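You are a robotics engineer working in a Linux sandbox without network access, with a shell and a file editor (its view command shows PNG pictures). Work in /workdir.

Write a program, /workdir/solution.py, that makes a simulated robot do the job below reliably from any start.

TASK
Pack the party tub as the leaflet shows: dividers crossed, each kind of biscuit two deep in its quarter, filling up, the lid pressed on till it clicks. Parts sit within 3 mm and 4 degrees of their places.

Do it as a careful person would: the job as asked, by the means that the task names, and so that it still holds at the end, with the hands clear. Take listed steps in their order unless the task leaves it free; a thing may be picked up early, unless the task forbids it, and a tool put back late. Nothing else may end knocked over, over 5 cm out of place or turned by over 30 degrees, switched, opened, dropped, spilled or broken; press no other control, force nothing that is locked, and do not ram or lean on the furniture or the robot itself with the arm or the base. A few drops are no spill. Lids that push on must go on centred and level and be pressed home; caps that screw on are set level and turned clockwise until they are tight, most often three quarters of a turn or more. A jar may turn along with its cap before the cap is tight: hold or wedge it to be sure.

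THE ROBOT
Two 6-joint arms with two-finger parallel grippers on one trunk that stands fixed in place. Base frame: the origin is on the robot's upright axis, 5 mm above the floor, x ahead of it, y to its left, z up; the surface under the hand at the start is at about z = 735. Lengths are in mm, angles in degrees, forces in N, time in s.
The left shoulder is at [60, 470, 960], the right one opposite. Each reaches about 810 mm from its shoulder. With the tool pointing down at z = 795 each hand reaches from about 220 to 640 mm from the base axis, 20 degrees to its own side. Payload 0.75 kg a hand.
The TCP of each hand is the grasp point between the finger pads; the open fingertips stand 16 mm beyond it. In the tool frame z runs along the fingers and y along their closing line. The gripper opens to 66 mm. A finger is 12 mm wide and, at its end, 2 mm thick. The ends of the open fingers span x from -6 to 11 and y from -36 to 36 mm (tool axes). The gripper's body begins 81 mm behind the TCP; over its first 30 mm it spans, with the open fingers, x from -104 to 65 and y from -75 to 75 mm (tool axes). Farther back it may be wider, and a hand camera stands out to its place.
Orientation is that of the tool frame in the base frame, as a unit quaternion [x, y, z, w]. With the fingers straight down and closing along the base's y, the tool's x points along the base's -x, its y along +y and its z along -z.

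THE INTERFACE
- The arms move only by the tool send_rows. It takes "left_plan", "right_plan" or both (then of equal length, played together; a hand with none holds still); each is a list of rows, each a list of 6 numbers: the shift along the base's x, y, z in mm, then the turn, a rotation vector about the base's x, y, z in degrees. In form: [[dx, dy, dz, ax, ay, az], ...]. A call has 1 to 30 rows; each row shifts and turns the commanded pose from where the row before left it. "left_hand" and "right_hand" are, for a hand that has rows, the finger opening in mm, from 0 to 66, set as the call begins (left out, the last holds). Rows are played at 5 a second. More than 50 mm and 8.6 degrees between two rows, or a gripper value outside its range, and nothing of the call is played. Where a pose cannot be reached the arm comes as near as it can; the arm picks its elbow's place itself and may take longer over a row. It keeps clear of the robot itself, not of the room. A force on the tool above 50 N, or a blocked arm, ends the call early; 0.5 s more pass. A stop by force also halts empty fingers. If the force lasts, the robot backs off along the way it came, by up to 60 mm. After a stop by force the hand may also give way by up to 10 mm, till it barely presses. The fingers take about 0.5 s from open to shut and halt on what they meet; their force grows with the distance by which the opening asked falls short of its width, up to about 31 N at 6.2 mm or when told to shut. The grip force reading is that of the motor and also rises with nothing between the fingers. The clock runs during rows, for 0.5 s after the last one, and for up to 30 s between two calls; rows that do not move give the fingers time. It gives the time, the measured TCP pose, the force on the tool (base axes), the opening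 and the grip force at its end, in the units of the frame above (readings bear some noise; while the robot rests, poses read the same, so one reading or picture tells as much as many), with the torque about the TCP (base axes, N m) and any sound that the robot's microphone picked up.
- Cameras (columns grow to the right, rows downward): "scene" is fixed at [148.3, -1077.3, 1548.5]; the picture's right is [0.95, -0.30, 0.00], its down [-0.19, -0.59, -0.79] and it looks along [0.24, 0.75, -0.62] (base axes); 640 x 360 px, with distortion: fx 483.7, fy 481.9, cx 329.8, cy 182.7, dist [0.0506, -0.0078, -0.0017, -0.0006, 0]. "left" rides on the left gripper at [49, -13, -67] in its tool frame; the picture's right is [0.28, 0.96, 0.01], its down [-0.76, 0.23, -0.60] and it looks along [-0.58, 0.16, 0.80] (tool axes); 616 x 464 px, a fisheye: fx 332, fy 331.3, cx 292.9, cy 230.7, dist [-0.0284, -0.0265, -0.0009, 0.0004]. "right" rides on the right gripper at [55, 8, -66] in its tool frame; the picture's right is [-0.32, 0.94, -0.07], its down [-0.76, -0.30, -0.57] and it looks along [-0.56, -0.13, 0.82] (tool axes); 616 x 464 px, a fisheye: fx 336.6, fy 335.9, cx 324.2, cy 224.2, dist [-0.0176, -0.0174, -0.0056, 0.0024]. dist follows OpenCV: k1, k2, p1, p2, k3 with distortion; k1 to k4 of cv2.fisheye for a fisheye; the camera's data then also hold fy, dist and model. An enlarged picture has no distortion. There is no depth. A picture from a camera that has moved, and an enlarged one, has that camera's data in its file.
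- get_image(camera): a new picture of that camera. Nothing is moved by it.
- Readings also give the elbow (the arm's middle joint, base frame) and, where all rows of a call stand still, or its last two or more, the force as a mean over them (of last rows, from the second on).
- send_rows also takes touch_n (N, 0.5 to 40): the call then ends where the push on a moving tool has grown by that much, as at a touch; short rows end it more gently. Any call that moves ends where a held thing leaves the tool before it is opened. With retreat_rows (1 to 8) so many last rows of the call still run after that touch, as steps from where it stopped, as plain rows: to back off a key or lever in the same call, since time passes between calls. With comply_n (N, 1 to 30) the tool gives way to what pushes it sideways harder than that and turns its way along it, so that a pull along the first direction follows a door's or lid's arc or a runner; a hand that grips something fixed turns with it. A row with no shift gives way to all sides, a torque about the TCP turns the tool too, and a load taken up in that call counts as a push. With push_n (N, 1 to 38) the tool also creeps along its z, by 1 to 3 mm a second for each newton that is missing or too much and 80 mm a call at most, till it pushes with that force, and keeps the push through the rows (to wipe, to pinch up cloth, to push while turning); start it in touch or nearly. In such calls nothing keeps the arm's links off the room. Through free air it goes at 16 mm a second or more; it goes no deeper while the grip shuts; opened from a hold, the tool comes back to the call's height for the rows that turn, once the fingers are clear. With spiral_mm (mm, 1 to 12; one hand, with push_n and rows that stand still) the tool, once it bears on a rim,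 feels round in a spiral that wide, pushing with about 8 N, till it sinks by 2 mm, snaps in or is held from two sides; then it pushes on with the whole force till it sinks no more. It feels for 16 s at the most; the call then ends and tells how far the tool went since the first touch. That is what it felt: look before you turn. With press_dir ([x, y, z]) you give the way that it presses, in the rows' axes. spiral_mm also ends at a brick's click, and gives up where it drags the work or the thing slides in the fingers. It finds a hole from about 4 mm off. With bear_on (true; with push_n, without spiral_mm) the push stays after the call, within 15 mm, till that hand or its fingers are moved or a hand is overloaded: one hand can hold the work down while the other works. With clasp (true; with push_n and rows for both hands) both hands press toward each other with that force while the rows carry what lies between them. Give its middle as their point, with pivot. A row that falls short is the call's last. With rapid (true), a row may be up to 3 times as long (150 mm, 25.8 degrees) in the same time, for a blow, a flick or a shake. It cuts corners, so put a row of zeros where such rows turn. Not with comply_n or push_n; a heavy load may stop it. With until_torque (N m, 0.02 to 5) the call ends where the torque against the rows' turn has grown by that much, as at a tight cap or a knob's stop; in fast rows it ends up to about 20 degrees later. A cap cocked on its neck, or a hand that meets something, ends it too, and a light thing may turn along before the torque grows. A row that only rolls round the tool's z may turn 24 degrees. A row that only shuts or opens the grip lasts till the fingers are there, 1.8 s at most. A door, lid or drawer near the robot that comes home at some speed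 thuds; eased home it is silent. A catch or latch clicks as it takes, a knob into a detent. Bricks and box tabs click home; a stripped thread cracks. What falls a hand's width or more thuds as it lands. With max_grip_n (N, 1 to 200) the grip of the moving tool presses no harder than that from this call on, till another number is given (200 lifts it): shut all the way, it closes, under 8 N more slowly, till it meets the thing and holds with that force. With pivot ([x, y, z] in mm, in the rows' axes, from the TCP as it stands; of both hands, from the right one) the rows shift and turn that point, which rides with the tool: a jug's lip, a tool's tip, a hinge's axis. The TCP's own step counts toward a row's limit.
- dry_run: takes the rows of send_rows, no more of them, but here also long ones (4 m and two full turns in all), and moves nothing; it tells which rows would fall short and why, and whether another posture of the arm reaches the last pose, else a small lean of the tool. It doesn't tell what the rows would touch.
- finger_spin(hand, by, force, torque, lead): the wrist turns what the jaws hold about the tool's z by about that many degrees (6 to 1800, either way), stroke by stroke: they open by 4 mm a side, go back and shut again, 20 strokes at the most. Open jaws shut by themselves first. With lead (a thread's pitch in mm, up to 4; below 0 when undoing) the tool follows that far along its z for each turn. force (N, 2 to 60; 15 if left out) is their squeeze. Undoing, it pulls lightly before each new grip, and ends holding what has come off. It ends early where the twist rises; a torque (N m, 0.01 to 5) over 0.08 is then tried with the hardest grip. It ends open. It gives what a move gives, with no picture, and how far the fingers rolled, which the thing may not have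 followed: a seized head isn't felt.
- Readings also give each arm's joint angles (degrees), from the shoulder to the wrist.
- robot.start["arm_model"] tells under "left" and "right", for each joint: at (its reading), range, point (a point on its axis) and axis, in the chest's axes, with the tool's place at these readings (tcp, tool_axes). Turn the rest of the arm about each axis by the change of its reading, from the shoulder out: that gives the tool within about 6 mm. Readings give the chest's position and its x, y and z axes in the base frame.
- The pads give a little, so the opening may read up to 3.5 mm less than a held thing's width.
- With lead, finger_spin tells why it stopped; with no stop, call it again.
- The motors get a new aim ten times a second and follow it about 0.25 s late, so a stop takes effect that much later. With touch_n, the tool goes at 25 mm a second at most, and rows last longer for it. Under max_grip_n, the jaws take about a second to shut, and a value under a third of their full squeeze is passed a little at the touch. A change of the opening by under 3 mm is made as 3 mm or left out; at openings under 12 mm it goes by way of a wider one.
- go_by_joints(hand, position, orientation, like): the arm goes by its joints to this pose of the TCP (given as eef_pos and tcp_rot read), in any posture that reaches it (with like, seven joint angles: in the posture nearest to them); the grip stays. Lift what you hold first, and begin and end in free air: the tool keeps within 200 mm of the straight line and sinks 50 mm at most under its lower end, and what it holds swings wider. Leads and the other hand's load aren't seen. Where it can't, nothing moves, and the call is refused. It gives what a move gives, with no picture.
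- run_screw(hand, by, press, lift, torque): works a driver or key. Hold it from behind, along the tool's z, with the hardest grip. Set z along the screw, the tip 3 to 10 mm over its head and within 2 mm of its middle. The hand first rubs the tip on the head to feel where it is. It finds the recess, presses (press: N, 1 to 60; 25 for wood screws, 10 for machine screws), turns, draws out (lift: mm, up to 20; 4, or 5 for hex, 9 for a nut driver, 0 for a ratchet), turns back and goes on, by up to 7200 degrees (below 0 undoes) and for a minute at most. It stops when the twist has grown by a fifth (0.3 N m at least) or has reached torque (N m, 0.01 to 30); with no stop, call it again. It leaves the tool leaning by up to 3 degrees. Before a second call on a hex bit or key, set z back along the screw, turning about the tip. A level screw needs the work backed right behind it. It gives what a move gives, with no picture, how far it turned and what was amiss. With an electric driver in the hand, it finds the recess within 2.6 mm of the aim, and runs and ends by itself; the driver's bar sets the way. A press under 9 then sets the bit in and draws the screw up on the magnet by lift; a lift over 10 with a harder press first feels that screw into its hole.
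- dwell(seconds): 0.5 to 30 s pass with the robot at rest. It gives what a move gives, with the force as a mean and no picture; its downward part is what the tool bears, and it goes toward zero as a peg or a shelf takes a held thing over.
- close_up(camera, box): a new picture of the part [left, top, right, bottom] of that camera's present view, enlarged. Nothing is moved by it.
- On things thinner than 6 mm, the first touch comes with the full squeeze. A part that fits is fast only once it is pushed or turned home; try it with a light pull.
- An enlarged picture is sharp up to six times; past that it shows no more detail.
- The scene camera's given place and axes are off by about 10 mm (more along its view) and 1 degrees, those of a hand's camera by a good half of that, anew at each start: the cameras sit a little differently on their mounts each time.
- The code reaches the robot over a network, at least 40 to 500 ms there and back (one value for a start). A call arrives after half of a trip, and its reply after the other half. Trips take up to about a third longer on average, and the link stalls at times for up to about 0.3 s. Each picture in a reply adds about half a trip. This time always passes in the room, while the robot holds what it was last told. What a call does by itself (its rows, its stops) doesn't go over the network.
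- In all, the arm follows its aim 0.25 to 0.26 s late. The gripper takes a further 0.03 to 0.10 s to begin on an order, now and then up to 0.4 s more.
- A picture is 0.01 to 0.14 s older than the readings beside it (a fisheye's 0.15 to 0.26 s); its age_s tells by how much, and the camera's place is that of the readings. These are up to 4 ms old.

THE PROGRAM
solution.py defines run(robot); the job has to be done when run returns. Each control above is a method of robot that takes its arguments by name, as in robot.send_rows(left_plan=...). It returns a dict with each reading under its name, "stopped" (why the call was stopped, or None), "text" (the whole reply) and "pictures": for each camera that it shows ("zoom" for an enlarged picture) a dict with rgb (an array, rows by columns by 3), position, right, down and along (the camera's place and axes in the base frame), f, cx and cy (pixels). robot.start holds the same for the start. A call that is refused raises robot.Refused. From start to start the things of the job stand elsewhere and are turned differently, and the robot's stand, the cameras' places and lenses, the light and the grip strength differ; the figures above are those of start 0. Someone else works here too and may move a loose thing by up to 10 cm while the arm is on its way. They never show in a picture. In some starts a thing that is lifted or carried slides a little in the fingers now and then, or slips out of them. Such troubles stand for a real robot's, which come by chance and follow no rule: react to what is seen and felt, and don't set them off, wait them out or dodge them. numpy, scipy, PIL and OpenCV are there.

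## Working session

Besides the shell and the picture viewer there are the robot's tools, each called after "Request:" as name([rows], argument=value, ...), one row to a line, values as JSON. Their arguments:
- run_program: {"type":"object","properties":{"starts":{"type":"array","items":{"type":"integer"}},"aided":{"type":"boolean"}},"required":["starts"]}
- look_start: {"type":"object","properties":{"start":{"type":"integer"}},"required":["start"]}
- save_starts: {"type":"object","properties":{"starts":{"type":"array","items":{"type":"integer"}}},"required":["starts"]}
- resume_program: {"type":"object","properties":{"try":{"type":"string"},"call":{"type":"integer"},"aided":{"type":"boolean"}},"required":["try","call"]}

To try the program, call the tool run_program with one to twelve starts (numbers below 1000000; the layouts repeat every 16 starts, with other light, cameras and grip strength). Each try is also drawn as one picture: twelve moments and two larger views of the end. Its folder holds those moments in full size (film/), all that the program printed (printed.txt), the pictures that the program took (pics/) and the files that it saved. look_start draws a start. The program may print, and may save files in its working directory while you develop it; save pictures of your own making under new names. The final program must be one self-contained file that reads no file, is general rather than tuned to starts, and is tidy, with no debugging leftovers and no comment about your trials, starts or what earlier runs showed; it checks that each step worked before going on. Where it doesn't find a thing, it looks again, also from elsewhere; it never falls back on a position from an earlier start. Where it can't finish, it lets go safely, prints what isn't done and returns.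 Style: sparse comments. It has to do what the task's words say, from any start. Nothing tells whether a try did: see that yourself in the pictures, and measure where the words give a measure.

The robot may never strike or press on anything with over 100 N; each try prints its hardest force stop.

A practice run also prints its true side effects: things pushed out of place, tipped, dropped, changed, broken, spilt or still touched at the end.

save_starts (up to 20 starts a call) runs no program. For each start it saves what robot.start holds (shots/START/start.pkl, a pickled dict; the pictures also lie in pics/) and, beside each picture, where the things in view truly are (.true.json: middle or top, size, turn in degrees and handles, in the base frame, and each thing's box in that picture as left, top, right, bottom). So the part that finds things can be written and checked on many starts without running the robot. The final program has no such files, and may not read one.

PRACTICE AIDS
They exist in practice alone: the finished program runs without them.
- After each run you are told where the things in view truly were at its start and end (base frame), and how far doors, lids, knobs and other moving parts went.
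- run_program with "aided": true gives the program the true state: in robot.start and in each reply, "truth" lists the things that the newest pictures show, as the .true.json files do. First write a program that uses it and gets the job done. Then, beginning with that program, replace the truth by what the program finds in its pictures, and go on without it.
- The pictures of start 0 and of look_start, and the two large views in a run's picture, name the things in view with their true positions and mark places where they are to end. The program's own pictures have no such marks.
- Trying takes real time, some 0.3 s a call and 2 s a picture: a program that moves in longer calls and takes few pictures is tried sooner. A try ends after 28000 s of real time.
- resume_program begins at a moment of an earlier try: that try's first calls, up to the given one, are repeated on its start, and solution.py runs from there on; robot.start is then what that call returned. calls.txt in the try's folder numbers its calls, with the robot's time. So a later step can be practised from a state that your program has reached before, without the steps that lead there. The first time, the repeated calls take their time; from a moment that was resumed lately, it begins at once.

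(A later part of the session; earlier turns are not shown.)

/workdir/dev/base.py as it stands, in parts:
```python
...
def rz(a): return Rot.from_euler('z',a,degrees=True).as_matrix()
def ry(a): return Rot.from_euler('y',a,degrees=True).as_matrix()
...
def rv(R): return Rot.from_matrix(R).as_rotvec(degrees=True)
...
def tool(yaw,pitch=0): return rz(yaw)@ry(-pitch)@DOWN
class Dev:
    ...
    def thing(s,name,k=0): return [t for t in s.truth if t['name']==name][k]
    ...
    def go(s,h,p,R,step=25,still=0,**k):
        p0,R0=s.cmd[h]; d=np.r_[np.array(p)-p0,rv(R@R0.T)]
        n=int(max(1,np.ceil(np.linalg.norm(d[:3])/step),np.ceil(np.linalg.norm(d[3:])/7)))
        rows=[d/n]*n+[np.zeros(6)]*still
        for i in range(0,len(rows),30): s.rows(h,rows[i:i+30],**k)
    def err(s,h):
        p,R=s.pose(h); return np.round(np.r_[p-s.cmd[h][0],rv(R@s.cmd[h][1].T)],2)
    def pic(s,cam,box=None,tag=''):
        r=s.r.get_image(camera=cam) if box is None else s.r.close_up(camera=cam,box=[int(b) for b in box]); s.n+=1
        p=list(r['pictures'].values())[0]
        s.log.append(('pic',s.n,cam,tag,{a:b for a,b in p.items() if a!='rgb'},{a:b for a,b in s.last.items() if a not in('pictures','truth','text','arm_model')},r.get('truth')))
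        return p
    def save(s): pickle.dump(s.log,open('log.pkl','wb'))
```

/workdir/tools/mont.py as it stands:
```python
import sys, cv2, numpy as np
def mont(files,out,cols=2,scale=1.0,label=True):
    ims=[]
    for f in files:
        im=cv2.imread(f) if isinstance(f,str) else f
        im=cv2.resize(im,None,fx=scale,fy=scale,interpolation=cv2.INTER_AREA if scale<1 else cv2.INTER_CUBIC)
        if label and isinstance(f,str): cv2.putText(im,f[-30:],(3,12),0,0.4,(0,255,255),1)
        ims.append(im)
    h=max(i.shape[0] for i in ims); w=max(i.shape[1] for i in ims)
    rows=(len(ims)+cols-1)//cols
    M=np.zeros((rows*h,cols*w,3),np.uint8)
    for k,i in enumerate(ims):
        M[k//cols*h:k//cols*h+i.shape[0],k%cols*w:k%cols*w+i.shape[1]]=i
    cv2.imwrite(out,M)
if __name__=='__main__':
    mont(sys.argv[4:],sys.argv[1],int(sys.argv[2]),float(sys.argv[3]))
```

```bash
cd /workdir; R=$(ls -d runs/* | tail -1); cat $R/printed.txt; ls $R $R/pics | tr '\n' ' '; python3 tools/mont.py view/a.png 3 1 $(ls $R/pics/*_right.png | tail -8);  python3 tools/mont.py view/b.png 3 1 $R/pics/*zoom.png; cat $R/pics/*zoom.json
```

```text
200 [-2.2  -0.9   1.1  -0.09 -0.46 -0.21] [-8.0, -8.8, -0.3]
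150 [ -2.8   -3.9  -14.7   -1.19   1.     0.09] [13.8, 16.9, -1.1]
100 [-0.8  -1.2   6.9   0.55 -0.38  0.09] [-1.0, -0.9, 4.2]
70 [ 0.1  -0.2   7.6   0.65 -0.51  0.09] [2.5, 1.8, 5.1]
still [ 0.1  -0.2   7.6   0.65 -0.51  0.09]
still [ 0.1  -0.2   7.6   0.65 -0.51  0.09]
still [ 0.1  -0.2   7.6   0.65 -0.51  0.09]
0 1 [-0.4 -0.3 -1.5] [-1.3  -0.5   6.1   0.55 -0.38  0.09] [1.0, 0.3, 5.1]
0 1 [0.  0.1 0. ] [-2.3  -0.4   6.1   0.55 -0.38  0.09] [1.9, 0.9, 4.3]
0 1 [ 0.  -0.6 -1.4] [-3.3  -1.    4.7   0.44 -0.26 -0.02] [-4.0, -5.1, 3.1]
0 1 [ 0.   0.  -0.1] [-4.3  -1.    4.6   0.44 -0.26 -0.02] [-3.6, -4.7, 2.2]
0 1 [ 0.7 -1.2 -1.7] [-4.6  -2.2   2.9   0.22 -0.13 -0.02] [-9.7, -11.7, 2.1]
0 -1 [0. 0. 0.] [-3.6  -2.2   2.9   0.22 -0.13 -0.02] [-1.8, -2.3, 2.7]
0 -1 [0.1 0.1 0. ] [-2.5  -2.1   2.9   0.22 -0.13 -0.02] [3.5, 2.8, 4.0]
0 -1 [0. 0. 0.] [-1.5  -2.1   2.9   0.22 -0.13 -0.02] [2.8, 3.0, 2.1]
0 -1 [-0.3  0.2 -0.2] [-0.8  -1.9   2.7   0.33 -0.14 -0.02] [3.8, 3.6, 2.7]
0 -1 [-1.  -1.1 -1.6] [-0.8  -3.    1.1   0.23 -0.02 -0.02] [5.1, 5.1, 1.3]
1 1 [-0.7  0.6  0. ] [-1.5  -3.4   1.1   0.22 -0.13  0.09] [0.9, 1.0, 2.3]
1 1 [-1.   0.6 -0.1] [-2.5  -3.8   1.    0.22 -0.13  0.09] [-4.7, -7.6, 0.9]
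1 1 [-0.2  0.1  0. ] [-2.7  -4.7   1.    0.22 -0.13  0.09] [-7.4, -10.1, 0.8]
1 1 [0.5 1.2 1. ] [-2.2  -4.5   2.    0.22 -0.13  0.09] [-9.5, -13.7, 1.7]
1 1 [0.3 1.7 1. ] [-1.9  -3.8   3.    0.33 -0.25  0.09] [-9.7, -14.1, 1.3]
1 -1 [0. 0. 0.] [-1.9  -2.8   3.    0.33 -0.25  0.09] [-7.7, -10.2, 0.8]
1 -1 [0.  0.1 0. ] [-1.9  -1.7   3.    0.33 -0.25  0.09] [-1.5, -1.1, 2.6]
1 -1 [0. 0. 0.] [-1.9  -0.7   3.    0.33 -0.25  0.09] [3.2, 4.8, 3.0]
1 -1 [-1.4 -1.6 -2. ] [-3.3  -1.3   1.    0.11 -0.01  0.09] [5.4, 6.2, 2.2]
1 -1 [-0.4 -1.  -1. ] [-3.7  -1.3   0.    0.   -0.   -0.02] [3.8, 6.3, 1.7]
2 1 [0.1 0.  0. ] [-3.6  -1.3  -1.    0.11 -0.01 -0.02] [4.5, 6.2, 1.2]
2 1 [0. 0. 0.] [-3.6  -1.3  -2.    0.11 -0.01 -0.02] [3.9, 5.8, 0.9]
2 1 [0. 0. 0.] [-3.6  -1.3  -3.    0.11 -0.01 -0.02] [3.1, 4.5, -1.0]
2 1 [-0.1 -0.1  0. ] [-3.7  -1.4  -4.    0.01  0.11 -0.02] [1.9, 4.5, -0.8]
2 1 [-0.2 -0.3  0. ] [-3.9  -1.7  -5.   -0.11  0.12 -0.02] [2.9, 5.9, -1.8]
2 -1 [-0.2 -0.1 -0.2] [-4.1  -1.8  -4.2  -0.11  0.12 -0.02] [5.9, 8.7, -0.4]
2 -1 [ 0.  -0.1  0.2] [-4.1  -1.9  -3.   -0.11  0.12 -0.02] [1.4, 2.3, -2.0]
2 -1 [0. 0. 0.] [-4.1  -1.9  -2.   -0.11  0.12 -0.02] [2.4, 4.9, 1.1]
2 -1 [0.2 0.2 0. ] [-3.9  -1.7  -1.   -0.11  0.12 -0.02] [3.9, 4.7, 1.9]
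2 -1 [0. 0. 0.] [-3.9  -1.7   0.   -0.11  0.12 -0.02] [3.6, 5.0, 1.5]
[ -6.5   -7.7  -17.8   -1.5    2.95  -0.11]
[-4.   -0.4   1.6  -0.34  0.57  0.23]
[-3.7   0.7   2.6   0.65  0.83 -0.07]
[-3.1   1.4   3.8   0.7   2.46 -0.22]
runs/005_start0: calls.txt film film.png log.pkl pics printed.txt solution.py  runs/005_start0/pics: 000_left.json 000_left.png 000_right.json 000_right.png 000_scene.json 000_scene.png 002_right.json 002_right.png 004_right.json 004_right.png 007_right.json 007_right.png 009_right.json 009_right.png 010_zoom.json 010_zoom.png 011_zoom.json 011_zoom.png 012_zoom.json 012_zoom.png 054_right.json 054_right.png 057_right.json 057_right.png 059_right.json 059_right.png 062_right.json 062_right.png {"position": [328.5, -45.6, 878.0], "right": [0.448, 0.8903, 0.0826], "down": [0.712, -0.4111, 0.5694], "along": [0.5408, -0.1962, -0.818], "f": 143.6, "cx": 307.8, "cy": 307.8, "age_s": 0.26}{"position": [328.5, -45.6, 878.0], "right": [0.448, 0.8903, 0.0826], "down": [0.712, -0.4111, 0.5694], "along": [0.5408, -0.1962, -0.818], "f": 349.7, "cx": 344.9, "cy": 362.0, "age_s": 0.26}{"position": [328.5, -45.6, 878.0], "right": [0.448, 0.8903, 0.0826], "down": [0.712, -0.4111, 0.5694], "along": [0.5408, -0.1962, -0.818], "f": 943.1, "cx": 223.3, "cy": 387.5, "age_s": 0.23}
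```

View /workdir/view/a.png

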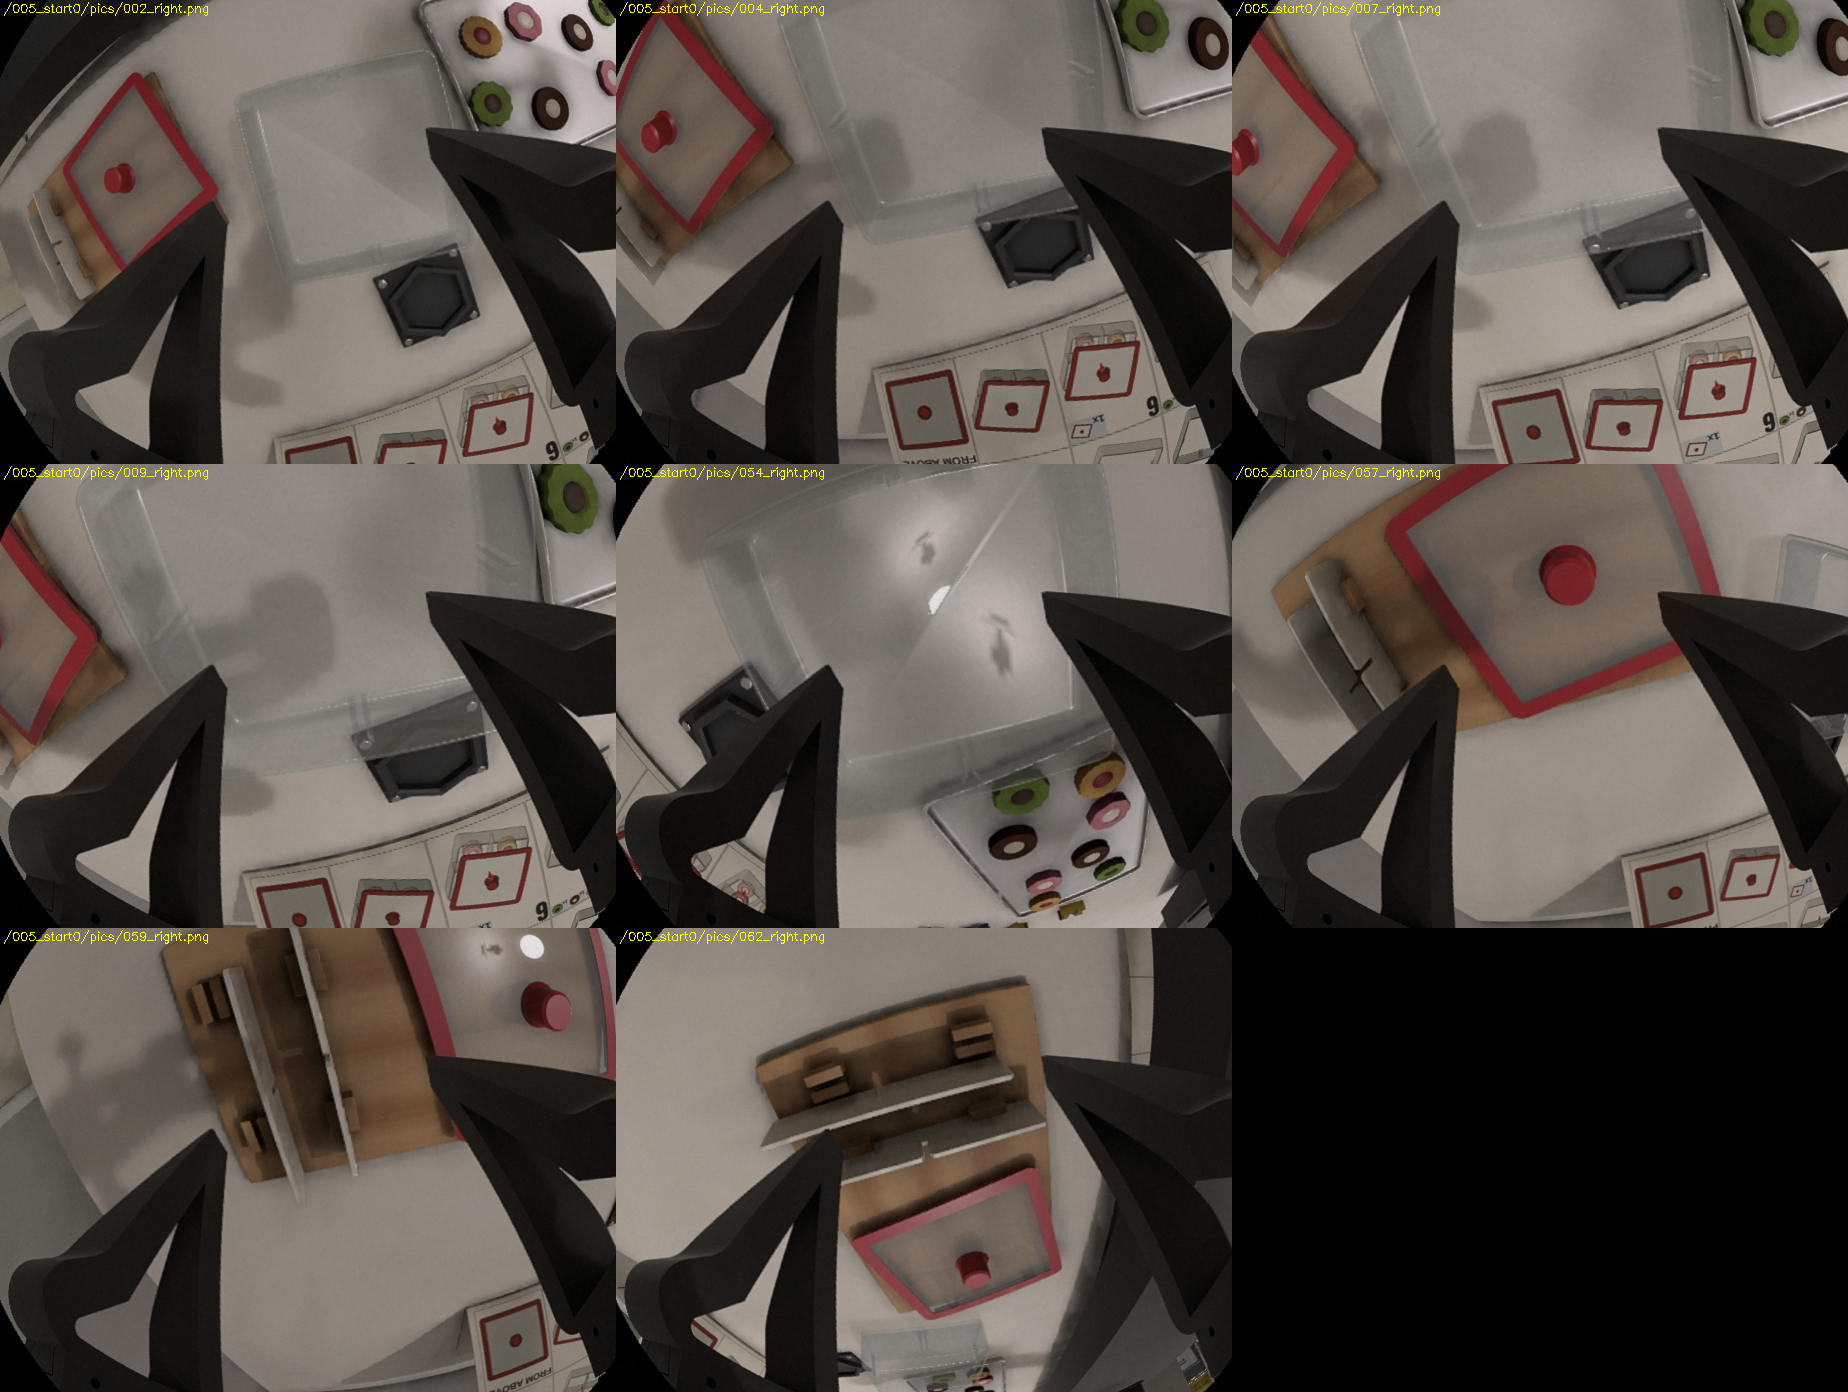

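View /workdir/view/b.png

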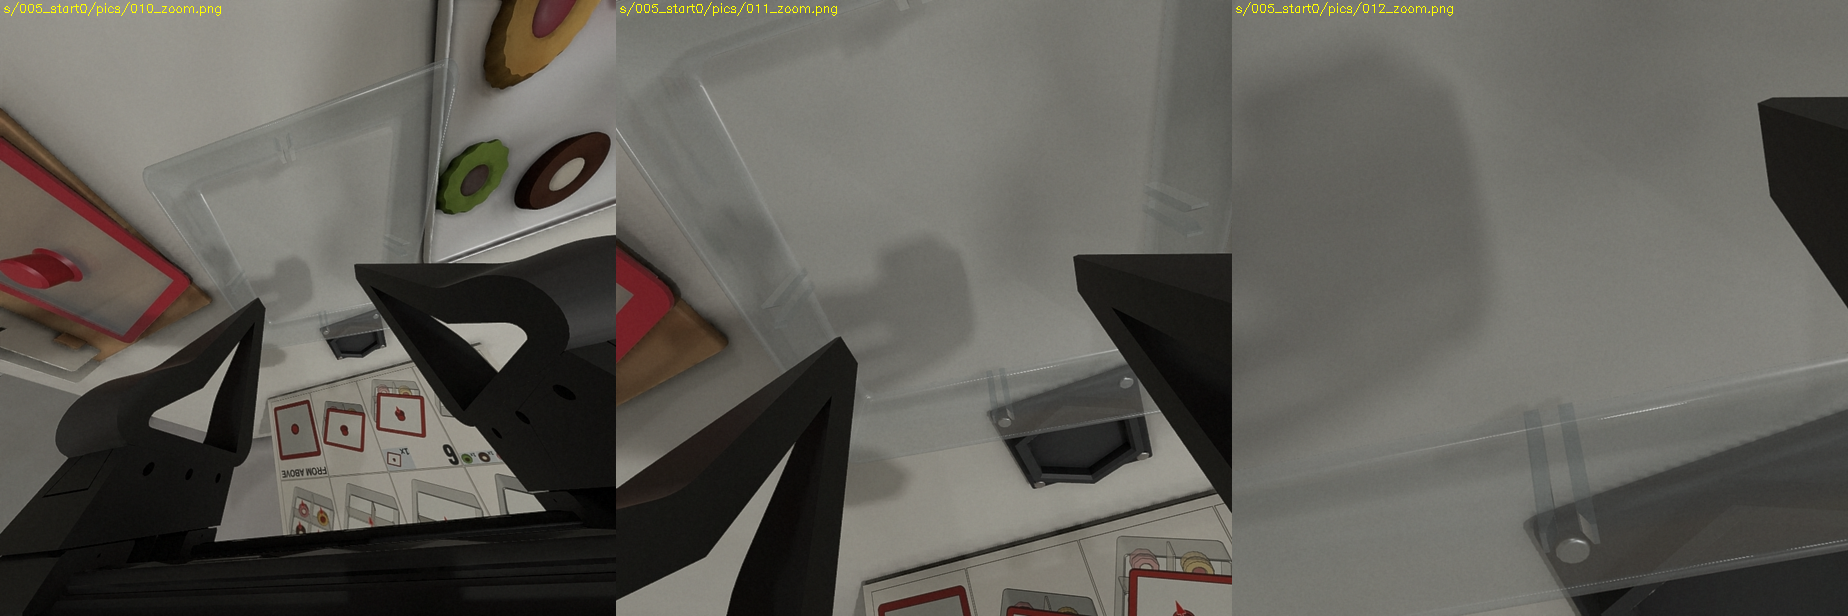

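```bash
cd /workdir; cat >> dev/base.py <<'E'
SH={'left':np.array([60.,470,960]),'right':np.array([60.,-470,960])}
SG={'left':np.array([-1,1,1,-1,1,-1.]),'right':np.ones(6)}
def fk(h,q):
    q=np.array(q)*SG[h]
    R=rz(q[0])@ry(q[1]); p=SH[h]+R@[59.55,0,300]; R=R@ry(q[2]); p=p+R@[0,0,300.]
    R=R@rz(q[3])@ry(q[4])@rz(q[5]); return p+R@[0,0,199.8],R
def jac(h,q):
    p,R=fk(h,q); J=np.zeros((6,6))
    for i in range(6):
        qq=np.array(q,float); qq[i]+=1e-3; p2,R2=fk(h,qq); J[:,i]=np.r_[p2-p,rv(R2@R.T)]/1e-3
    return J
def ik(h,p,R,q):
    q=np.array(q,float)
    for _ in range(20):
        p0,R0=fk(h,q); e=np.r_[p-p0,rv(R@R0.T)]
        if abs(e).max()<1e-4: break
        q+=np.clip(np.linalg.solve(jac(h,q),e),-20,20)
    return q
def qread(r,h): return np.delete(np.array(r[h+'_joint angles'],float),2)
def qfine(r,h):
    q=qread(r,h); p0,R0=fk(h,q); J=jac(h,q)
    e=np.r_[np.array(r[h+'_eef_pos'])-p0,rv(Rot.from_quat(r[h+'_tcp_rot']).as_matrix()@R0.T)]
    w=np.r_[[1/.06]*3,[1/.035]*3]
    A=np.r_[J*w[:,None],np.eye(6)/.03]
    return q+np.linalg.lstsq(A,np.r_[e*w,np.zeros(6)],rcond=None)[0]
E
cat > dev/a1.py <<'E'
import sys; sys.path.insert(0,'dev')
from base import *
np.set_printoptions(precision=2,suppress=True,linewidth=200,floatmode='fixed',sign=' ')
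L=pickle.load(open(sys.argv[1]+'/log.pkl','rb'))
prev=None; E=[]
for e in L:
    if e[0]!='rows': continue
    _,n,h,cmd,r=e
    q=qread(r,h); E.append(np.array(r[h+'_eef_pos'])-fk(h,q)[0])
    q=qfine(r,h); qc=ik(h,*cmd,q)
    J=jac(h,q); W=np.r_[np.array(r.get(h+'_mean force',r[h+'_force']))/1000*57.3,r[h+'_moment']]
    print(n,'dq',(q-prev) if prev is not None else '','lag',qc-q,'tau',-J.T@W)
    prev=q
print(np.mean(E,0),np.std(E,0))
E
python3 dev/a1.py runs/005_start0
```

```text
1 dq  lag [-0.19  1.31 -2.14  0.39  1.15  0.04] tau [-1.27 -1.52 -3.78  0.22 -3.50 -0.01]
3 dq [  7.11 -10.21  28.12 -20.00 -30.86   3.72] lag [ 0.06 -1.02 -1.09 -0.09  0.57  0.23] tau [ 0.14  0.50  5.02 -0.06  3.81  0.00]
5 dq [ 0.02  1.13  3.65 -0.01 -6.97  0.06] lag [ 0.04  1.31 -1.03 -0.08  0.37  0.17] tau [ 0.17  2.05  1.27 -0.04 -0.09 -0.03]
7 dq [-0.00  2.64  1.13 -0.01 -3.95 -0.00] lag [ 0.05  1.28 -0.85 -0.07  0.41  0.17] tau [ 0.40  2.57  1.96  0.07  0.27 -0.01]
12 dq [ 0.00  0.00  0.00  0.00  0.00  0.00] lag [ 0.05  1.28 -0.85 -0.07  0.41  0.17] tau [ 0.34  2.45  1.97  0.02  0.38  0.01]
13 dq [ 0.00  0.00  0.00  0.00  0.00  0.00] lag [ 0.05  1.28 -0.85 -0.07  0.41  0.17] tau [ 0.16  2.76  2.03 -0.02  0.29 -0.00]
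14 dq [ 0.00  0.00  0.00  0.00  0.00  0.00] lag [ 0.05  1.28 -0.85 -0.07  0.41  0.17] tau [ 0.15  2.49  1.82  0.01  0.23  0.02]
15 dq [ 0.01  0.15  0.02  0.01 -0.01  0.00] lag [-0.05  1.25 -1.11 -0.09  0.53  0.08] tau [ 0.30  2.46  1.35  0.03 -0.14  0.01]
16 dq [ 0.01  0.00 -0.01  0.00 -0.01  0.00] lag [-0.14  1.36 -1.33 -0.09  0.65 -0.01] tau [ 0.52  2.20  1.47  0.04  0.06 -0.03]
17 dq [-0.05  0.14  0.02  0.02 -0.00  0.03] lag [-0.18  1.34 -1.59 -0.10  0.76 -0.12] tau [ 0.05  0.57 -1.35 -0.09 -1.36 -0.04]
18 dq [-0.00  0.03 -0.02  0.00  0.01 -0.00] lag [-0.26  1.44 -1.80 -0.10  0.87 -0.20] tau [ 0.09  0.14 -1.47 -0.02 -1.30 -0.05]
19 dq [-0.13  0.16  0.05 -0.03 -0.03 -0.11] lag [-0.22  1.41 -2.09 -0.08  1.01 -0.18] tau [-0.11 -1.14 -4.36 -0.15 -2.95 -0.06]
20 dq [ 0.00  0.04 -0.06 -0.00  0.05  0.00] lag [-0.13  1.25 -1.79 -0.08  0.85 -0.10] tau [ 0.09  0.81 -0.38 -0.11 -0.73 -0.08]
21 dq [-0.00  0.01 -0.02 -0.00 -0.01 -0.00] lag [-0.05  1.12 -1.54 -0.08  0.75 -0.01] tau [ 0.57  2.41  2.19  0.09  0.54 -0.05]
22 dq [ 0.00  0.00  0.00  0.00  0.00  0.00] lag [ 0.04  0.99 -1.30 -0.08  0.63  0.08] tau [ 0.19  1.39  1.59 -0.05  0.49 -0.02]
23 dq [ 0.03 -0.02  0.09  0.03 -0.12  0.00] lag [ 0.10  0.89 -1.16 -0.11  0.64  0.16] tau [ 0.41  1.83  2.08  0.07  0.68 -0.02]
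24 dq [ 0.01 -0.00  0.35  0.01 -0.17 -0.00] lag [ 0.18  0.78 -1.27 -0.13  0.69  0.24] tau [ 0.45  1.46  2.41  0.05  1.12 -0.02]
25 dq [ 0.12 -0.00  0.00 -0.05 -0.02  0.07] lag [ 0.13  0.93 -1.57 -0.08  0.86  0.24] tau [ 0.05  1.23  0.90 -0.09  0.10 -0.00]
26 dq [ 0.12  0.00  0.02  0.01  0.00  0.11] lag [ 0.07  1.09 -1.89 -0.08  1.00  0.20] tau [ 0.52 -0.79 -2.59  0.10 -1.66 -0.00]
27 dq [ 0.03 -0.00  0.01 -0.01  0.00  0.01] lag [ 0.11  1.24 -2.19 -0.08  1.14  0.26] tau [ 0.20 -1.27 -3.69  0.01 -2.26  0.01]
28 dq [ 0.04  0.03 -0.27 -0.00  0.10  0.08] lag [ 0.14  1.37 -2.22 -0.07  1.18  0.25] tau [ 0.51 -1.32 -4.70  0.13 -2.98 -0.01]
29 dq [ 0.09  0.11 -0.42  0.00  0.17  0.04] lag [ 0.12  1.42 -2.11 -0.07  1.15  0.28] tau [ 0.55 -1.56 -4.91  0.08 -3.05 -0.01]
30 dq [ 0.00  0.00  0.00  0.00  0.00  0.00] lag [ 0.05  1.27 -1.81 -0.07  1.01  0.21] tau [ 0.11 -1.32 -3.78 -0.06 -2.35 -0.00]
31 dq [ 0.01  0.03 -0.05  0.00  0.03  0.00] lag [-0.02  1.08 -1.46 -0.08  0.84  0.14] tau [-0.21  1.00  0.03 -0.17 -0.44 -0.05]
32 dq [ 0.00  0.00  0.00  0.00  0.00  0.00] lag [-0.09  0.93 -1.16 -0.08  0.69  0.07] tau [-0.19  2.19  2.46 -0.21  0.91 -0.04]
33 dq [ 0.00 -0.00  0.42  0.03 -0.07 -0.00] lag [-0.16  0.78 -1.29 -0.10  0.62  0.01] tau [ 0.28  2.11  3.01 -0.01  1.34 -0.05]
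34 dq [-0.03 -0.01  0.23 -0.01 -0.09  0.04] lag [-0.20  0.63 -1.22 -0.09  0.57 -0.10] tau [-0.41  1.69  2.56 -0.26  1.14 -0.05]
35 dq [-0.01 -0.02  0.04  0.02 -0.08 -0.01] lag [-0.19  0.56 -1.29 -0.11  0.77 -0.09] tau [-0.06  1.62  2.67 -0.13  1.34 -0.08]
36 dq [ 0.00  0.00  0.00  0.00  0.00  0.00] lag [-0.19  0.47 -1.32 -0.11  0.90 -0.09] tau [-0.19  1.58  2.59 -0.20  1.43 -0.07]
37 dq [ 0.00  0.00  0.00  0.00  0.00  0.00] lag [-0.19  0.37 -1.36 -0.11  1.03 -0.09] tau [-0.09  0.52  1.73 -0.17  1.28 -0.08]
38 dq [-0.00  0.02 -0.03  0.01  0.10 -0.00] lag [-0.18  0.27 -1.36 -0.12  1.05 -0.08] tau [-0.60  0.65  1.69 -0.31  1.28 -0.06]
39 dq [ 0.00 -0.00  0.00 -0.02  0.10  0.01] lag [-0.19  0.18 -1.39 -0.10  1.08 -0.09] tau [-0.60  0.37  1.96 -0.36  1.59 -0.10]
40 dq [ 0.01  0.01  0.03  0.00  0.00  0.00] lag [-0.20  0.26 -1.38 -0.10  0.95 -0.09] tau [-0.32  1.39  3.35 -0.23  2.06 -0.05]
41 dq [-0.01 -0.03  0.01 -0.00  0.02 -0.00] lag [-0.19  0.38 -1.36 -0.10  0.81 -0.09] tau [-0.12 -0.41  0.56 -0.17  0.75 -0.04]
42 dq [ 0.00  0.00  0.00  0.00  0.00  0.00] lag [-0.19  0.47 -1.33 -0.10  0.68 -0.09] tau [-0.50  1.16  1.83 -0.32  0.83 -0.08]
43 dq [-0.00  0.00 -0.00 -0.00 -0.07 -0.00] lag [-0.19  0.56 -1.29 -0.10  0.63 -0.09] tau [ 0.12  1.61  2.22 -0.09  0.90 -0.03]
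44 dq [ 0.00  0.00  0.00  0.00  0.00  0.00] lag [-0.19  0.65 -1.26 -0.10  0.50 -0.09] tau [-0.06  1.42  2.14 -0.17  0.92 -0.07]
45 dq [ -0.67  -0.31  -1.90   1.32   5.17 -90.97] lag [ 0.48 -1.64 -0.65 -1.42 -0.76  0.88] tau [-0.12 -3.52 -1.81 -0.01  0.27  0.02]
47 dq [-11.75 -37.48  54.40  -1.23 -19.30  70.31] lag [-0.31  0.36 -0.11 -0.19 -0.94  0.03] tau [-0.17 -0.18  3.51 -0.19  1.98 -0.02]
49 dq [-25.86  -6.83   8.75   0.91  -1.88 -31.19] lag [ 0.26  0.53 -0.00 -1.10 -1.25  0.93] tau [ 0.04 -0.15  3.17 -0.20  1.78 -0.11]
51 dq [ -12.64   -0.41    0.25   -0.12    1.91 -102.46] lag [ 0.26 -0.36  1.37 -0.98 -3.47  0.75] tau [-0.09 -0.58  1.80 -0.18  1.27 -0.08]
[ 0.16 -0.01  0.19] [ 0.25  0.20  0.22]
```

```bash
cd /workdir; python3 - <<'E'
import pickle,json,collections
L=pickle.load(open('runs/005_start0/log.pkl','rb'))
for e in L:
    if e[0]=='pic': print(e[1],e[6][:1]); break
c=collections.Counter()
for i in range(16):
    for cam in('scene','left','right'):
        for t in json.load(open(f'shots/{i}/pics/000_{cam}.true.json'))['things']:
            c[(t['name'],t['tilt'],tuple(k for k in t if k not in('name','centre','size','yaw','tilt','foot_top_z','box')))]+=1
            if t['name']=='lid board' and cam=='scene': print(t)
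print(c)
E
cat > dev/e2.py <<'E'
def proj(p, X):
    X=np.atleast_2d(X)-p['position']
    c=np.stack([X@p['right'],X@p['down'],X@p['along']],1)
    d=p.get('dist'); m=p.get('model')
    if m=='fisheye':
        r=np.hypot(c[:,0],c[:,1]); th=np.arctan2(r,c[:,2])
        t=th*(1+d[0]*th**2+d[1]*th**4+d[2]*th**6+d[3]*th**8)
        x=c[:,0]/r*t;y=c[:,1]/r*t
    else:
        x=c[:,0]/c[:,2];y=c[:,1]/c[:,2]
    return np.stack([p['f']*x+p['cx'],p.get('fy',p['f'])*y+p['cy']],1)
def run(robot):
    d=Dev(robot)
    # right hand hangs in the middle, the left camera looks at it from the side
    P=np.array([330,-60,900.])
    d.go('right',P,tool(0),still=2)
    d.go('left',[330,110,900],tool(-90,55),still=2); print(d.err('left'))
    p=d.pic('left'); u,v=proj(p,P+[0,0,30])[0]; print(u,v)
    for yaw,op in((0,66),(45,40),(90,40),(90,0),(135,40)):
        d.go('right',P,tool(yaw),still=3,right_hand=op); print(d.last['right_opening'],d.last['right_grip_force'])
        d.pic('left',[u-130,v-130,u+130,v+130]); d.pic('right')
    d.save()
E
cat dev/base.py dev/e2.py > solution.py
```

```text
2 [{'name': 'party tub', 'centre': [383.0, -60.0, 757.0], 'size': [153.0, 153.0, 45.0], 'yaw': -98.0, 'tilt': 0, 'foot_top_z': [735.0, 780.0]}]
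{'name': 'lid board', 'centre': [326.0, -624.0, 746.0], 'size': [313.0, 188.0, 21.0], 'yaw': -113.0, 'tilt': 0, 'foot_top_z': [735.0, 756.0], 'box': [347, 149, 443, 204]}
{'name': 'lid board', 'centre': [247.0, -549.0, 743.0], 'size': [300.0, 180.0, 20.0], 'yaw': -99.0, 'tilt': 0, 'foot_top_z': [733.0, 753.0], 'box': [357, 227, 423, 324]}
{'name': 'lid board', 'centre': [427.0, -306.0, 750.0], 'size': [282.0, 169.0, 19.0], 'yaw': -83.0, 'tilt': 0, 'foot_top_z': [741.0, 760.0], 'box': [304, 91, 398, 168]}
{'name': 'lid board', 'centre': [314.0, -516.0, 747.0], 'size': [292.0, 175.0, 19.0], 'yaw': -95.0, 'tilt': 0, 'foot_top_z': [737.0, 757.0], 'box': [373, 241, 524, 372]}
Counter({('pandan biscuit', 0, ()): 96, ('chocolate biscuit', 0, ()): 96, ('strawberry biscuit', 0, ()): 96, ('butter biscuit', 0, ()): 96, ('lower bearing block', 0, ()): 78, ('middle bearing block', 0, ()): 51, ('party tub', 0, ()): 48, ('tub divider', 0, ()): 48, ('tub divider', 180, ()): 48, ('tub lid', 0, ()): 48, ('biscuit tray', 0, ()): 42, ('lid board', 0, ()): 12})
```

Request:
run_program(starts=[13], aided=true)

```text
start 13: the program ran to its end; ended at 20 s after 18 calls; force stops 0; side effects: none; picture: runs/006_start13/film.png
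truly, at the start (base frame, mm): party tub middle [443.0, -149.0, 758.0], turned -88.0 degrees; tub divider middle [541.0, -462.0, 760.0], turned 157.0 degrees; tub divider middle [513.0, -490.0, 760.0], turned 156.0 degrees; pandan biscuit middle [468.0, 17.0, 746.0], turned -148.0 degrees; pandan biscuit middle [543.0, 207.0, 746.0], turned -123.0 degrees; chocolate biscuit middle [555.0, 148.0, 746.0], turned -120.0 degrees; chocolate biscuit middle [550.0, 80.0, 746.0], turned 59.0 degrees; strawberry biscuit middle [523.0, 21.0, 746.0], turned 37.0 degrees; strawberry biscuit middle [464.0, 213.0, 746.0], turned -19.0 degrees; butter biscuit middle [473.0, 140.0, 746.0], turned 39.0 degrees; butter biscuit middle [455.0, 89.0, 746.0], turned 64.0 degrees; tub lid middle [531.0, -323.0, 759.0], turned 4.0 degrees; biscuit tray middle [509.0, 111.0, 741.0], turned -96.0 degrees
truly, at the end (base frame, mm): party tub middle [443.0, -149.0, 758.0], turned -88.0 degrees; tub divider middle [541.0, -462.0, 760.0], turned 157.0 degrees; tub divider middle [513.0, -490.0, 760.0], turned 156.0 degrees; pandan biscuit middle [468.0, 17.0, 746.0], turned -148.0 degrees; pandan biscuit middle [543.0, 207.0, 746.0], turned -123.0 degrees; chocolate biscuit middle [555.0, 148.0, 746.0], turned -120.0 degrees; chocolate biscuit middle [550.0, 80.0, 746.0], turned 59.0 degrees; strawberry biscuit middle [523.0, 21.0, 746.0], turned 37.0 degrees; strawberry biscuit middle [464.0, 213.0, 746.0], turned -19.0 degrees; butter biscuit middle [473.0, 140.0, 746.0], turned 39.0 degrees; butter biscuit middle [455.0, 89.0, 746.0], turned 64.0 degrees; tub lid middle [531.0, -323.0, 759.0], turned 4.0 degrees; biscuit tray middle [509.0, 111.0, 741.0], turned -96.0 degrees; lower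 bearing block middle [585.0, 321.0, 745.0], turned -87.0 degrees; lower bearing block middle [574.0, 398.0, 745.0], turned -80.0 degrees; middle bearing block middle [668.0, 292.0, 757.0], turned -89.0 degrees
[-1.8   3.    6.3  -0.09  0.64 -0.88]
236.9437500716928 220.4191558490172
65.9 0.0
39.9 0.0
39.9 0.1
0.0 25.1
39.9 0.1
```

```bash
cd /workdir; R=$(ls -d runs/* | tail -1); python3 - <<E
import cv2,glob,sys,numpy as np
sys.path.insert(0,'tools'); from mont import mont
f=sorted(glob.glob('$R/pics/*zoom.png'))+sorted(glob.glob('$R/pics/*left.png'))[-1:]
mont([(255*(cv2.imread(x)[::-1,::-1]/255.)**.6).astype(np.uint8) for x in f],'view/a.png',3,.9)
E
```

```text
(no output)
```

View /workdir/view/a.png

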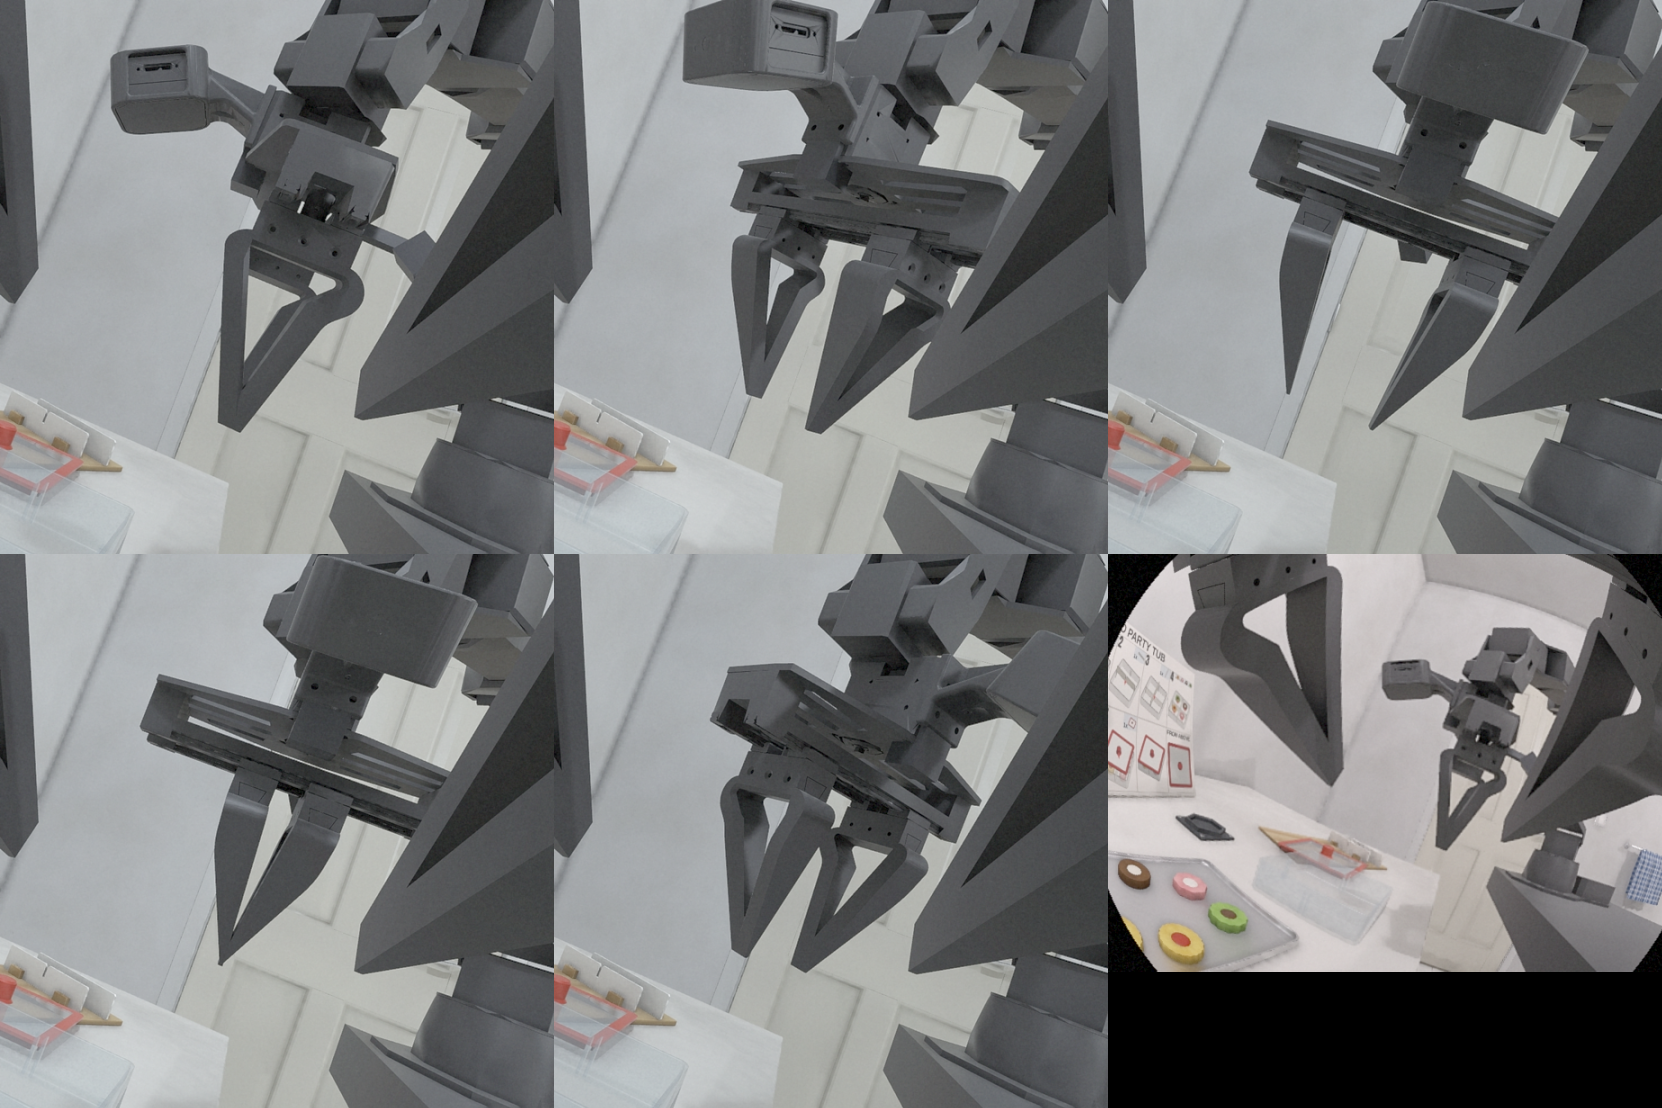

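```bash
cd /workdir; python3 - <<'E'
import cv2,glob,sys,numpy as np
sys.path.insert(0,'tools'); from mont import mont
def tint(f):
    im=cv2.GaussianBlur(cv2.imread(f).astype(np.float32),(0,0),1.0)+8
    t=np.log((im[...,0]+im[...,1])/2/im[...,2]); t-=np.median(t[im[...,1]>90])
    return cv2.cvtColor(np.clip(80+t*1500,0,255).astype(np.uint8),cv2.COLOR_GRAY2BGR)
R='runs/005_start0/pics/'
f=[R+'002_right.png',R+'054_right.png',R+'011_zoom.png','shots/3/pics/000_right.png','shots/7/pics/000_right.png','shots/13/pics/000_scene.png']
mont([tint(x)[:464] for x in f],'view/a.png',3,.85)
E
```

```text
(no output)
```

View /workdir/view/a.png

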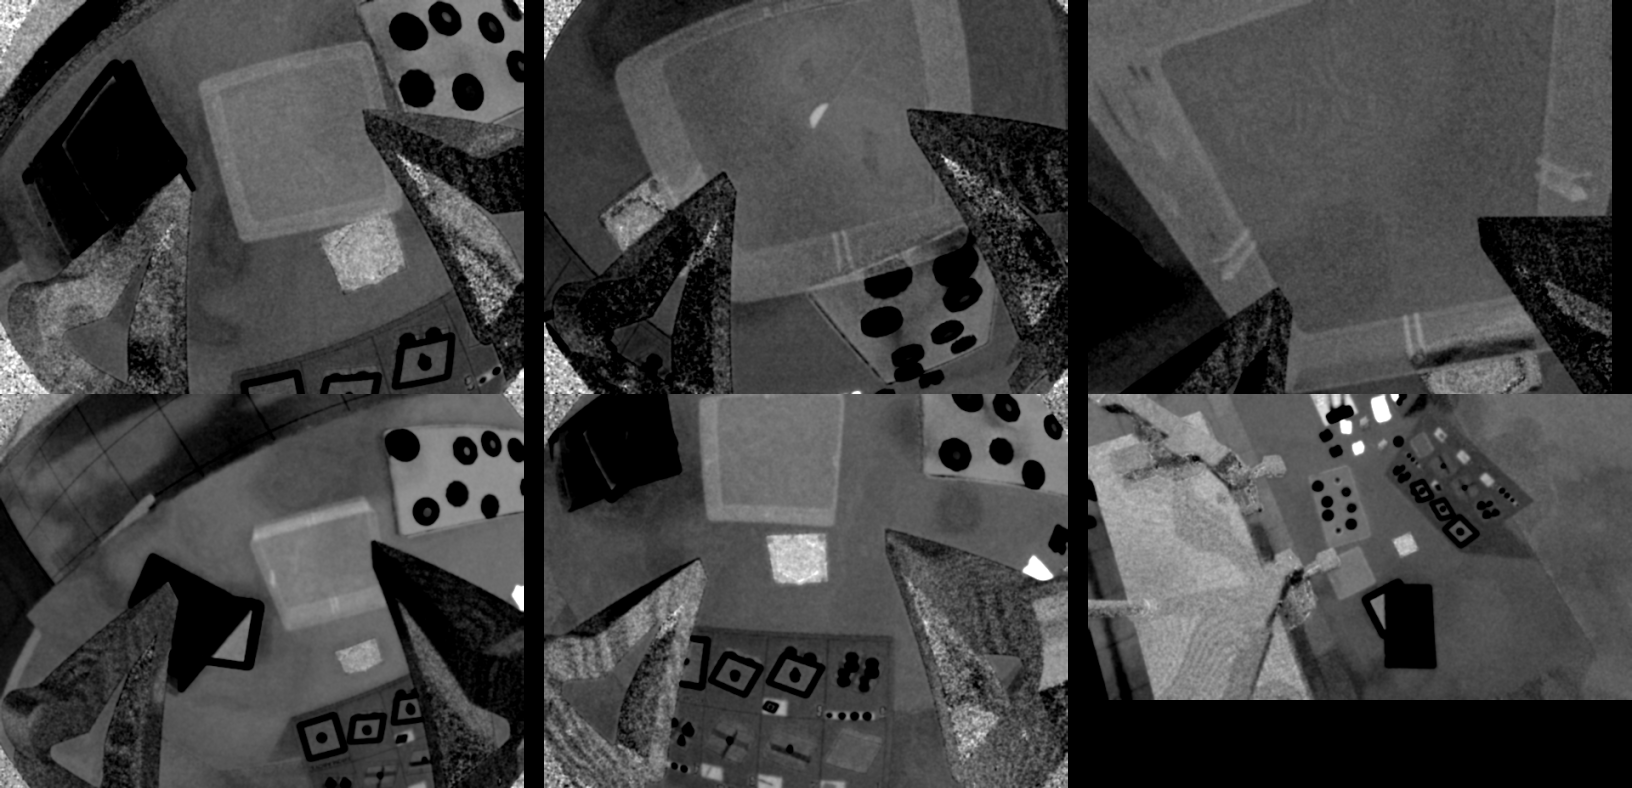

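```bash
cd /workdir; cat > dev/e3.py <<'E'
def run(robot):
    d=Dev(robot); rng=np.random.default_rng(1)
    tub=np.array(d.thing('party tub')['centre']); lid=np.array(d.thing('tub lid')['centre']); z0=d.thing('party tub')['foot_top_z'][0]
    B=np.array([t['centre'] for t in d.truth if t['name'].endswith('biscuit')]); tray=B.mean(0)
    pickle.dump(d.truth,open('truth.pkl','wb'))
    def visit(h,tgt,yaw,pit,dist):
        R=tool(yaw,pit)
        ray=np.array([-.40,0,.92]); cam=np.array([52,0,-66.])
        p=tgt-R@(cam+ray*dist)
        w=p-R[:,2]*200-SH[h]
        if np.linalg.norm(w)>590 or np.linalg.norm(w[:2])<200 or p[2]<z0+105 or p[0]>560: print('skip',h,yaw,pit,dist); return
        d.go(h,p,R,step=40); q=ik(h,p,R,qread(d.last,h))
        for sg in(1,-1):
            dq=sg*np.array([1.5,3.2,-2.2,1.5,-2,2])
            d.go(h,*fk(h,q+dq),still=1); d.go(h,p,R,step=6,still=2); d.pic(h,tag=sg)
    d.go('left',[330,380,1020],tool(0),step=40)
    for a in [(0,0,300),(0,-20,220),(45,0,230),(90,-10,230),(60,-25,330),(-45,-10,240),(-80,0,240),(0,15,300)]: visit('right',tub,*a)
    for a in [(0,-10,240),(-60,0,240),(-100,0,260),(60,0,260)]: visit('right',lid,*a)
    for a in [(60,10,300),(40,25,340)]: visit('right',tray,*a)
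    d.go('right',[330,-450,1020],tool(0),step=40)
    for a in [(0,0,300),(0,-20,240),(-50,0,250),(-90,0,260),(-55,20,320),(30,0,260),(-130,0,260)]: visit('left',tray,*a)
    for a in [(-60,20,300)]: visit('left',tub,*a)
    d.save()
E
cat dev/base.py dev/e3.py > solution.py
```

```text
(no output)
```

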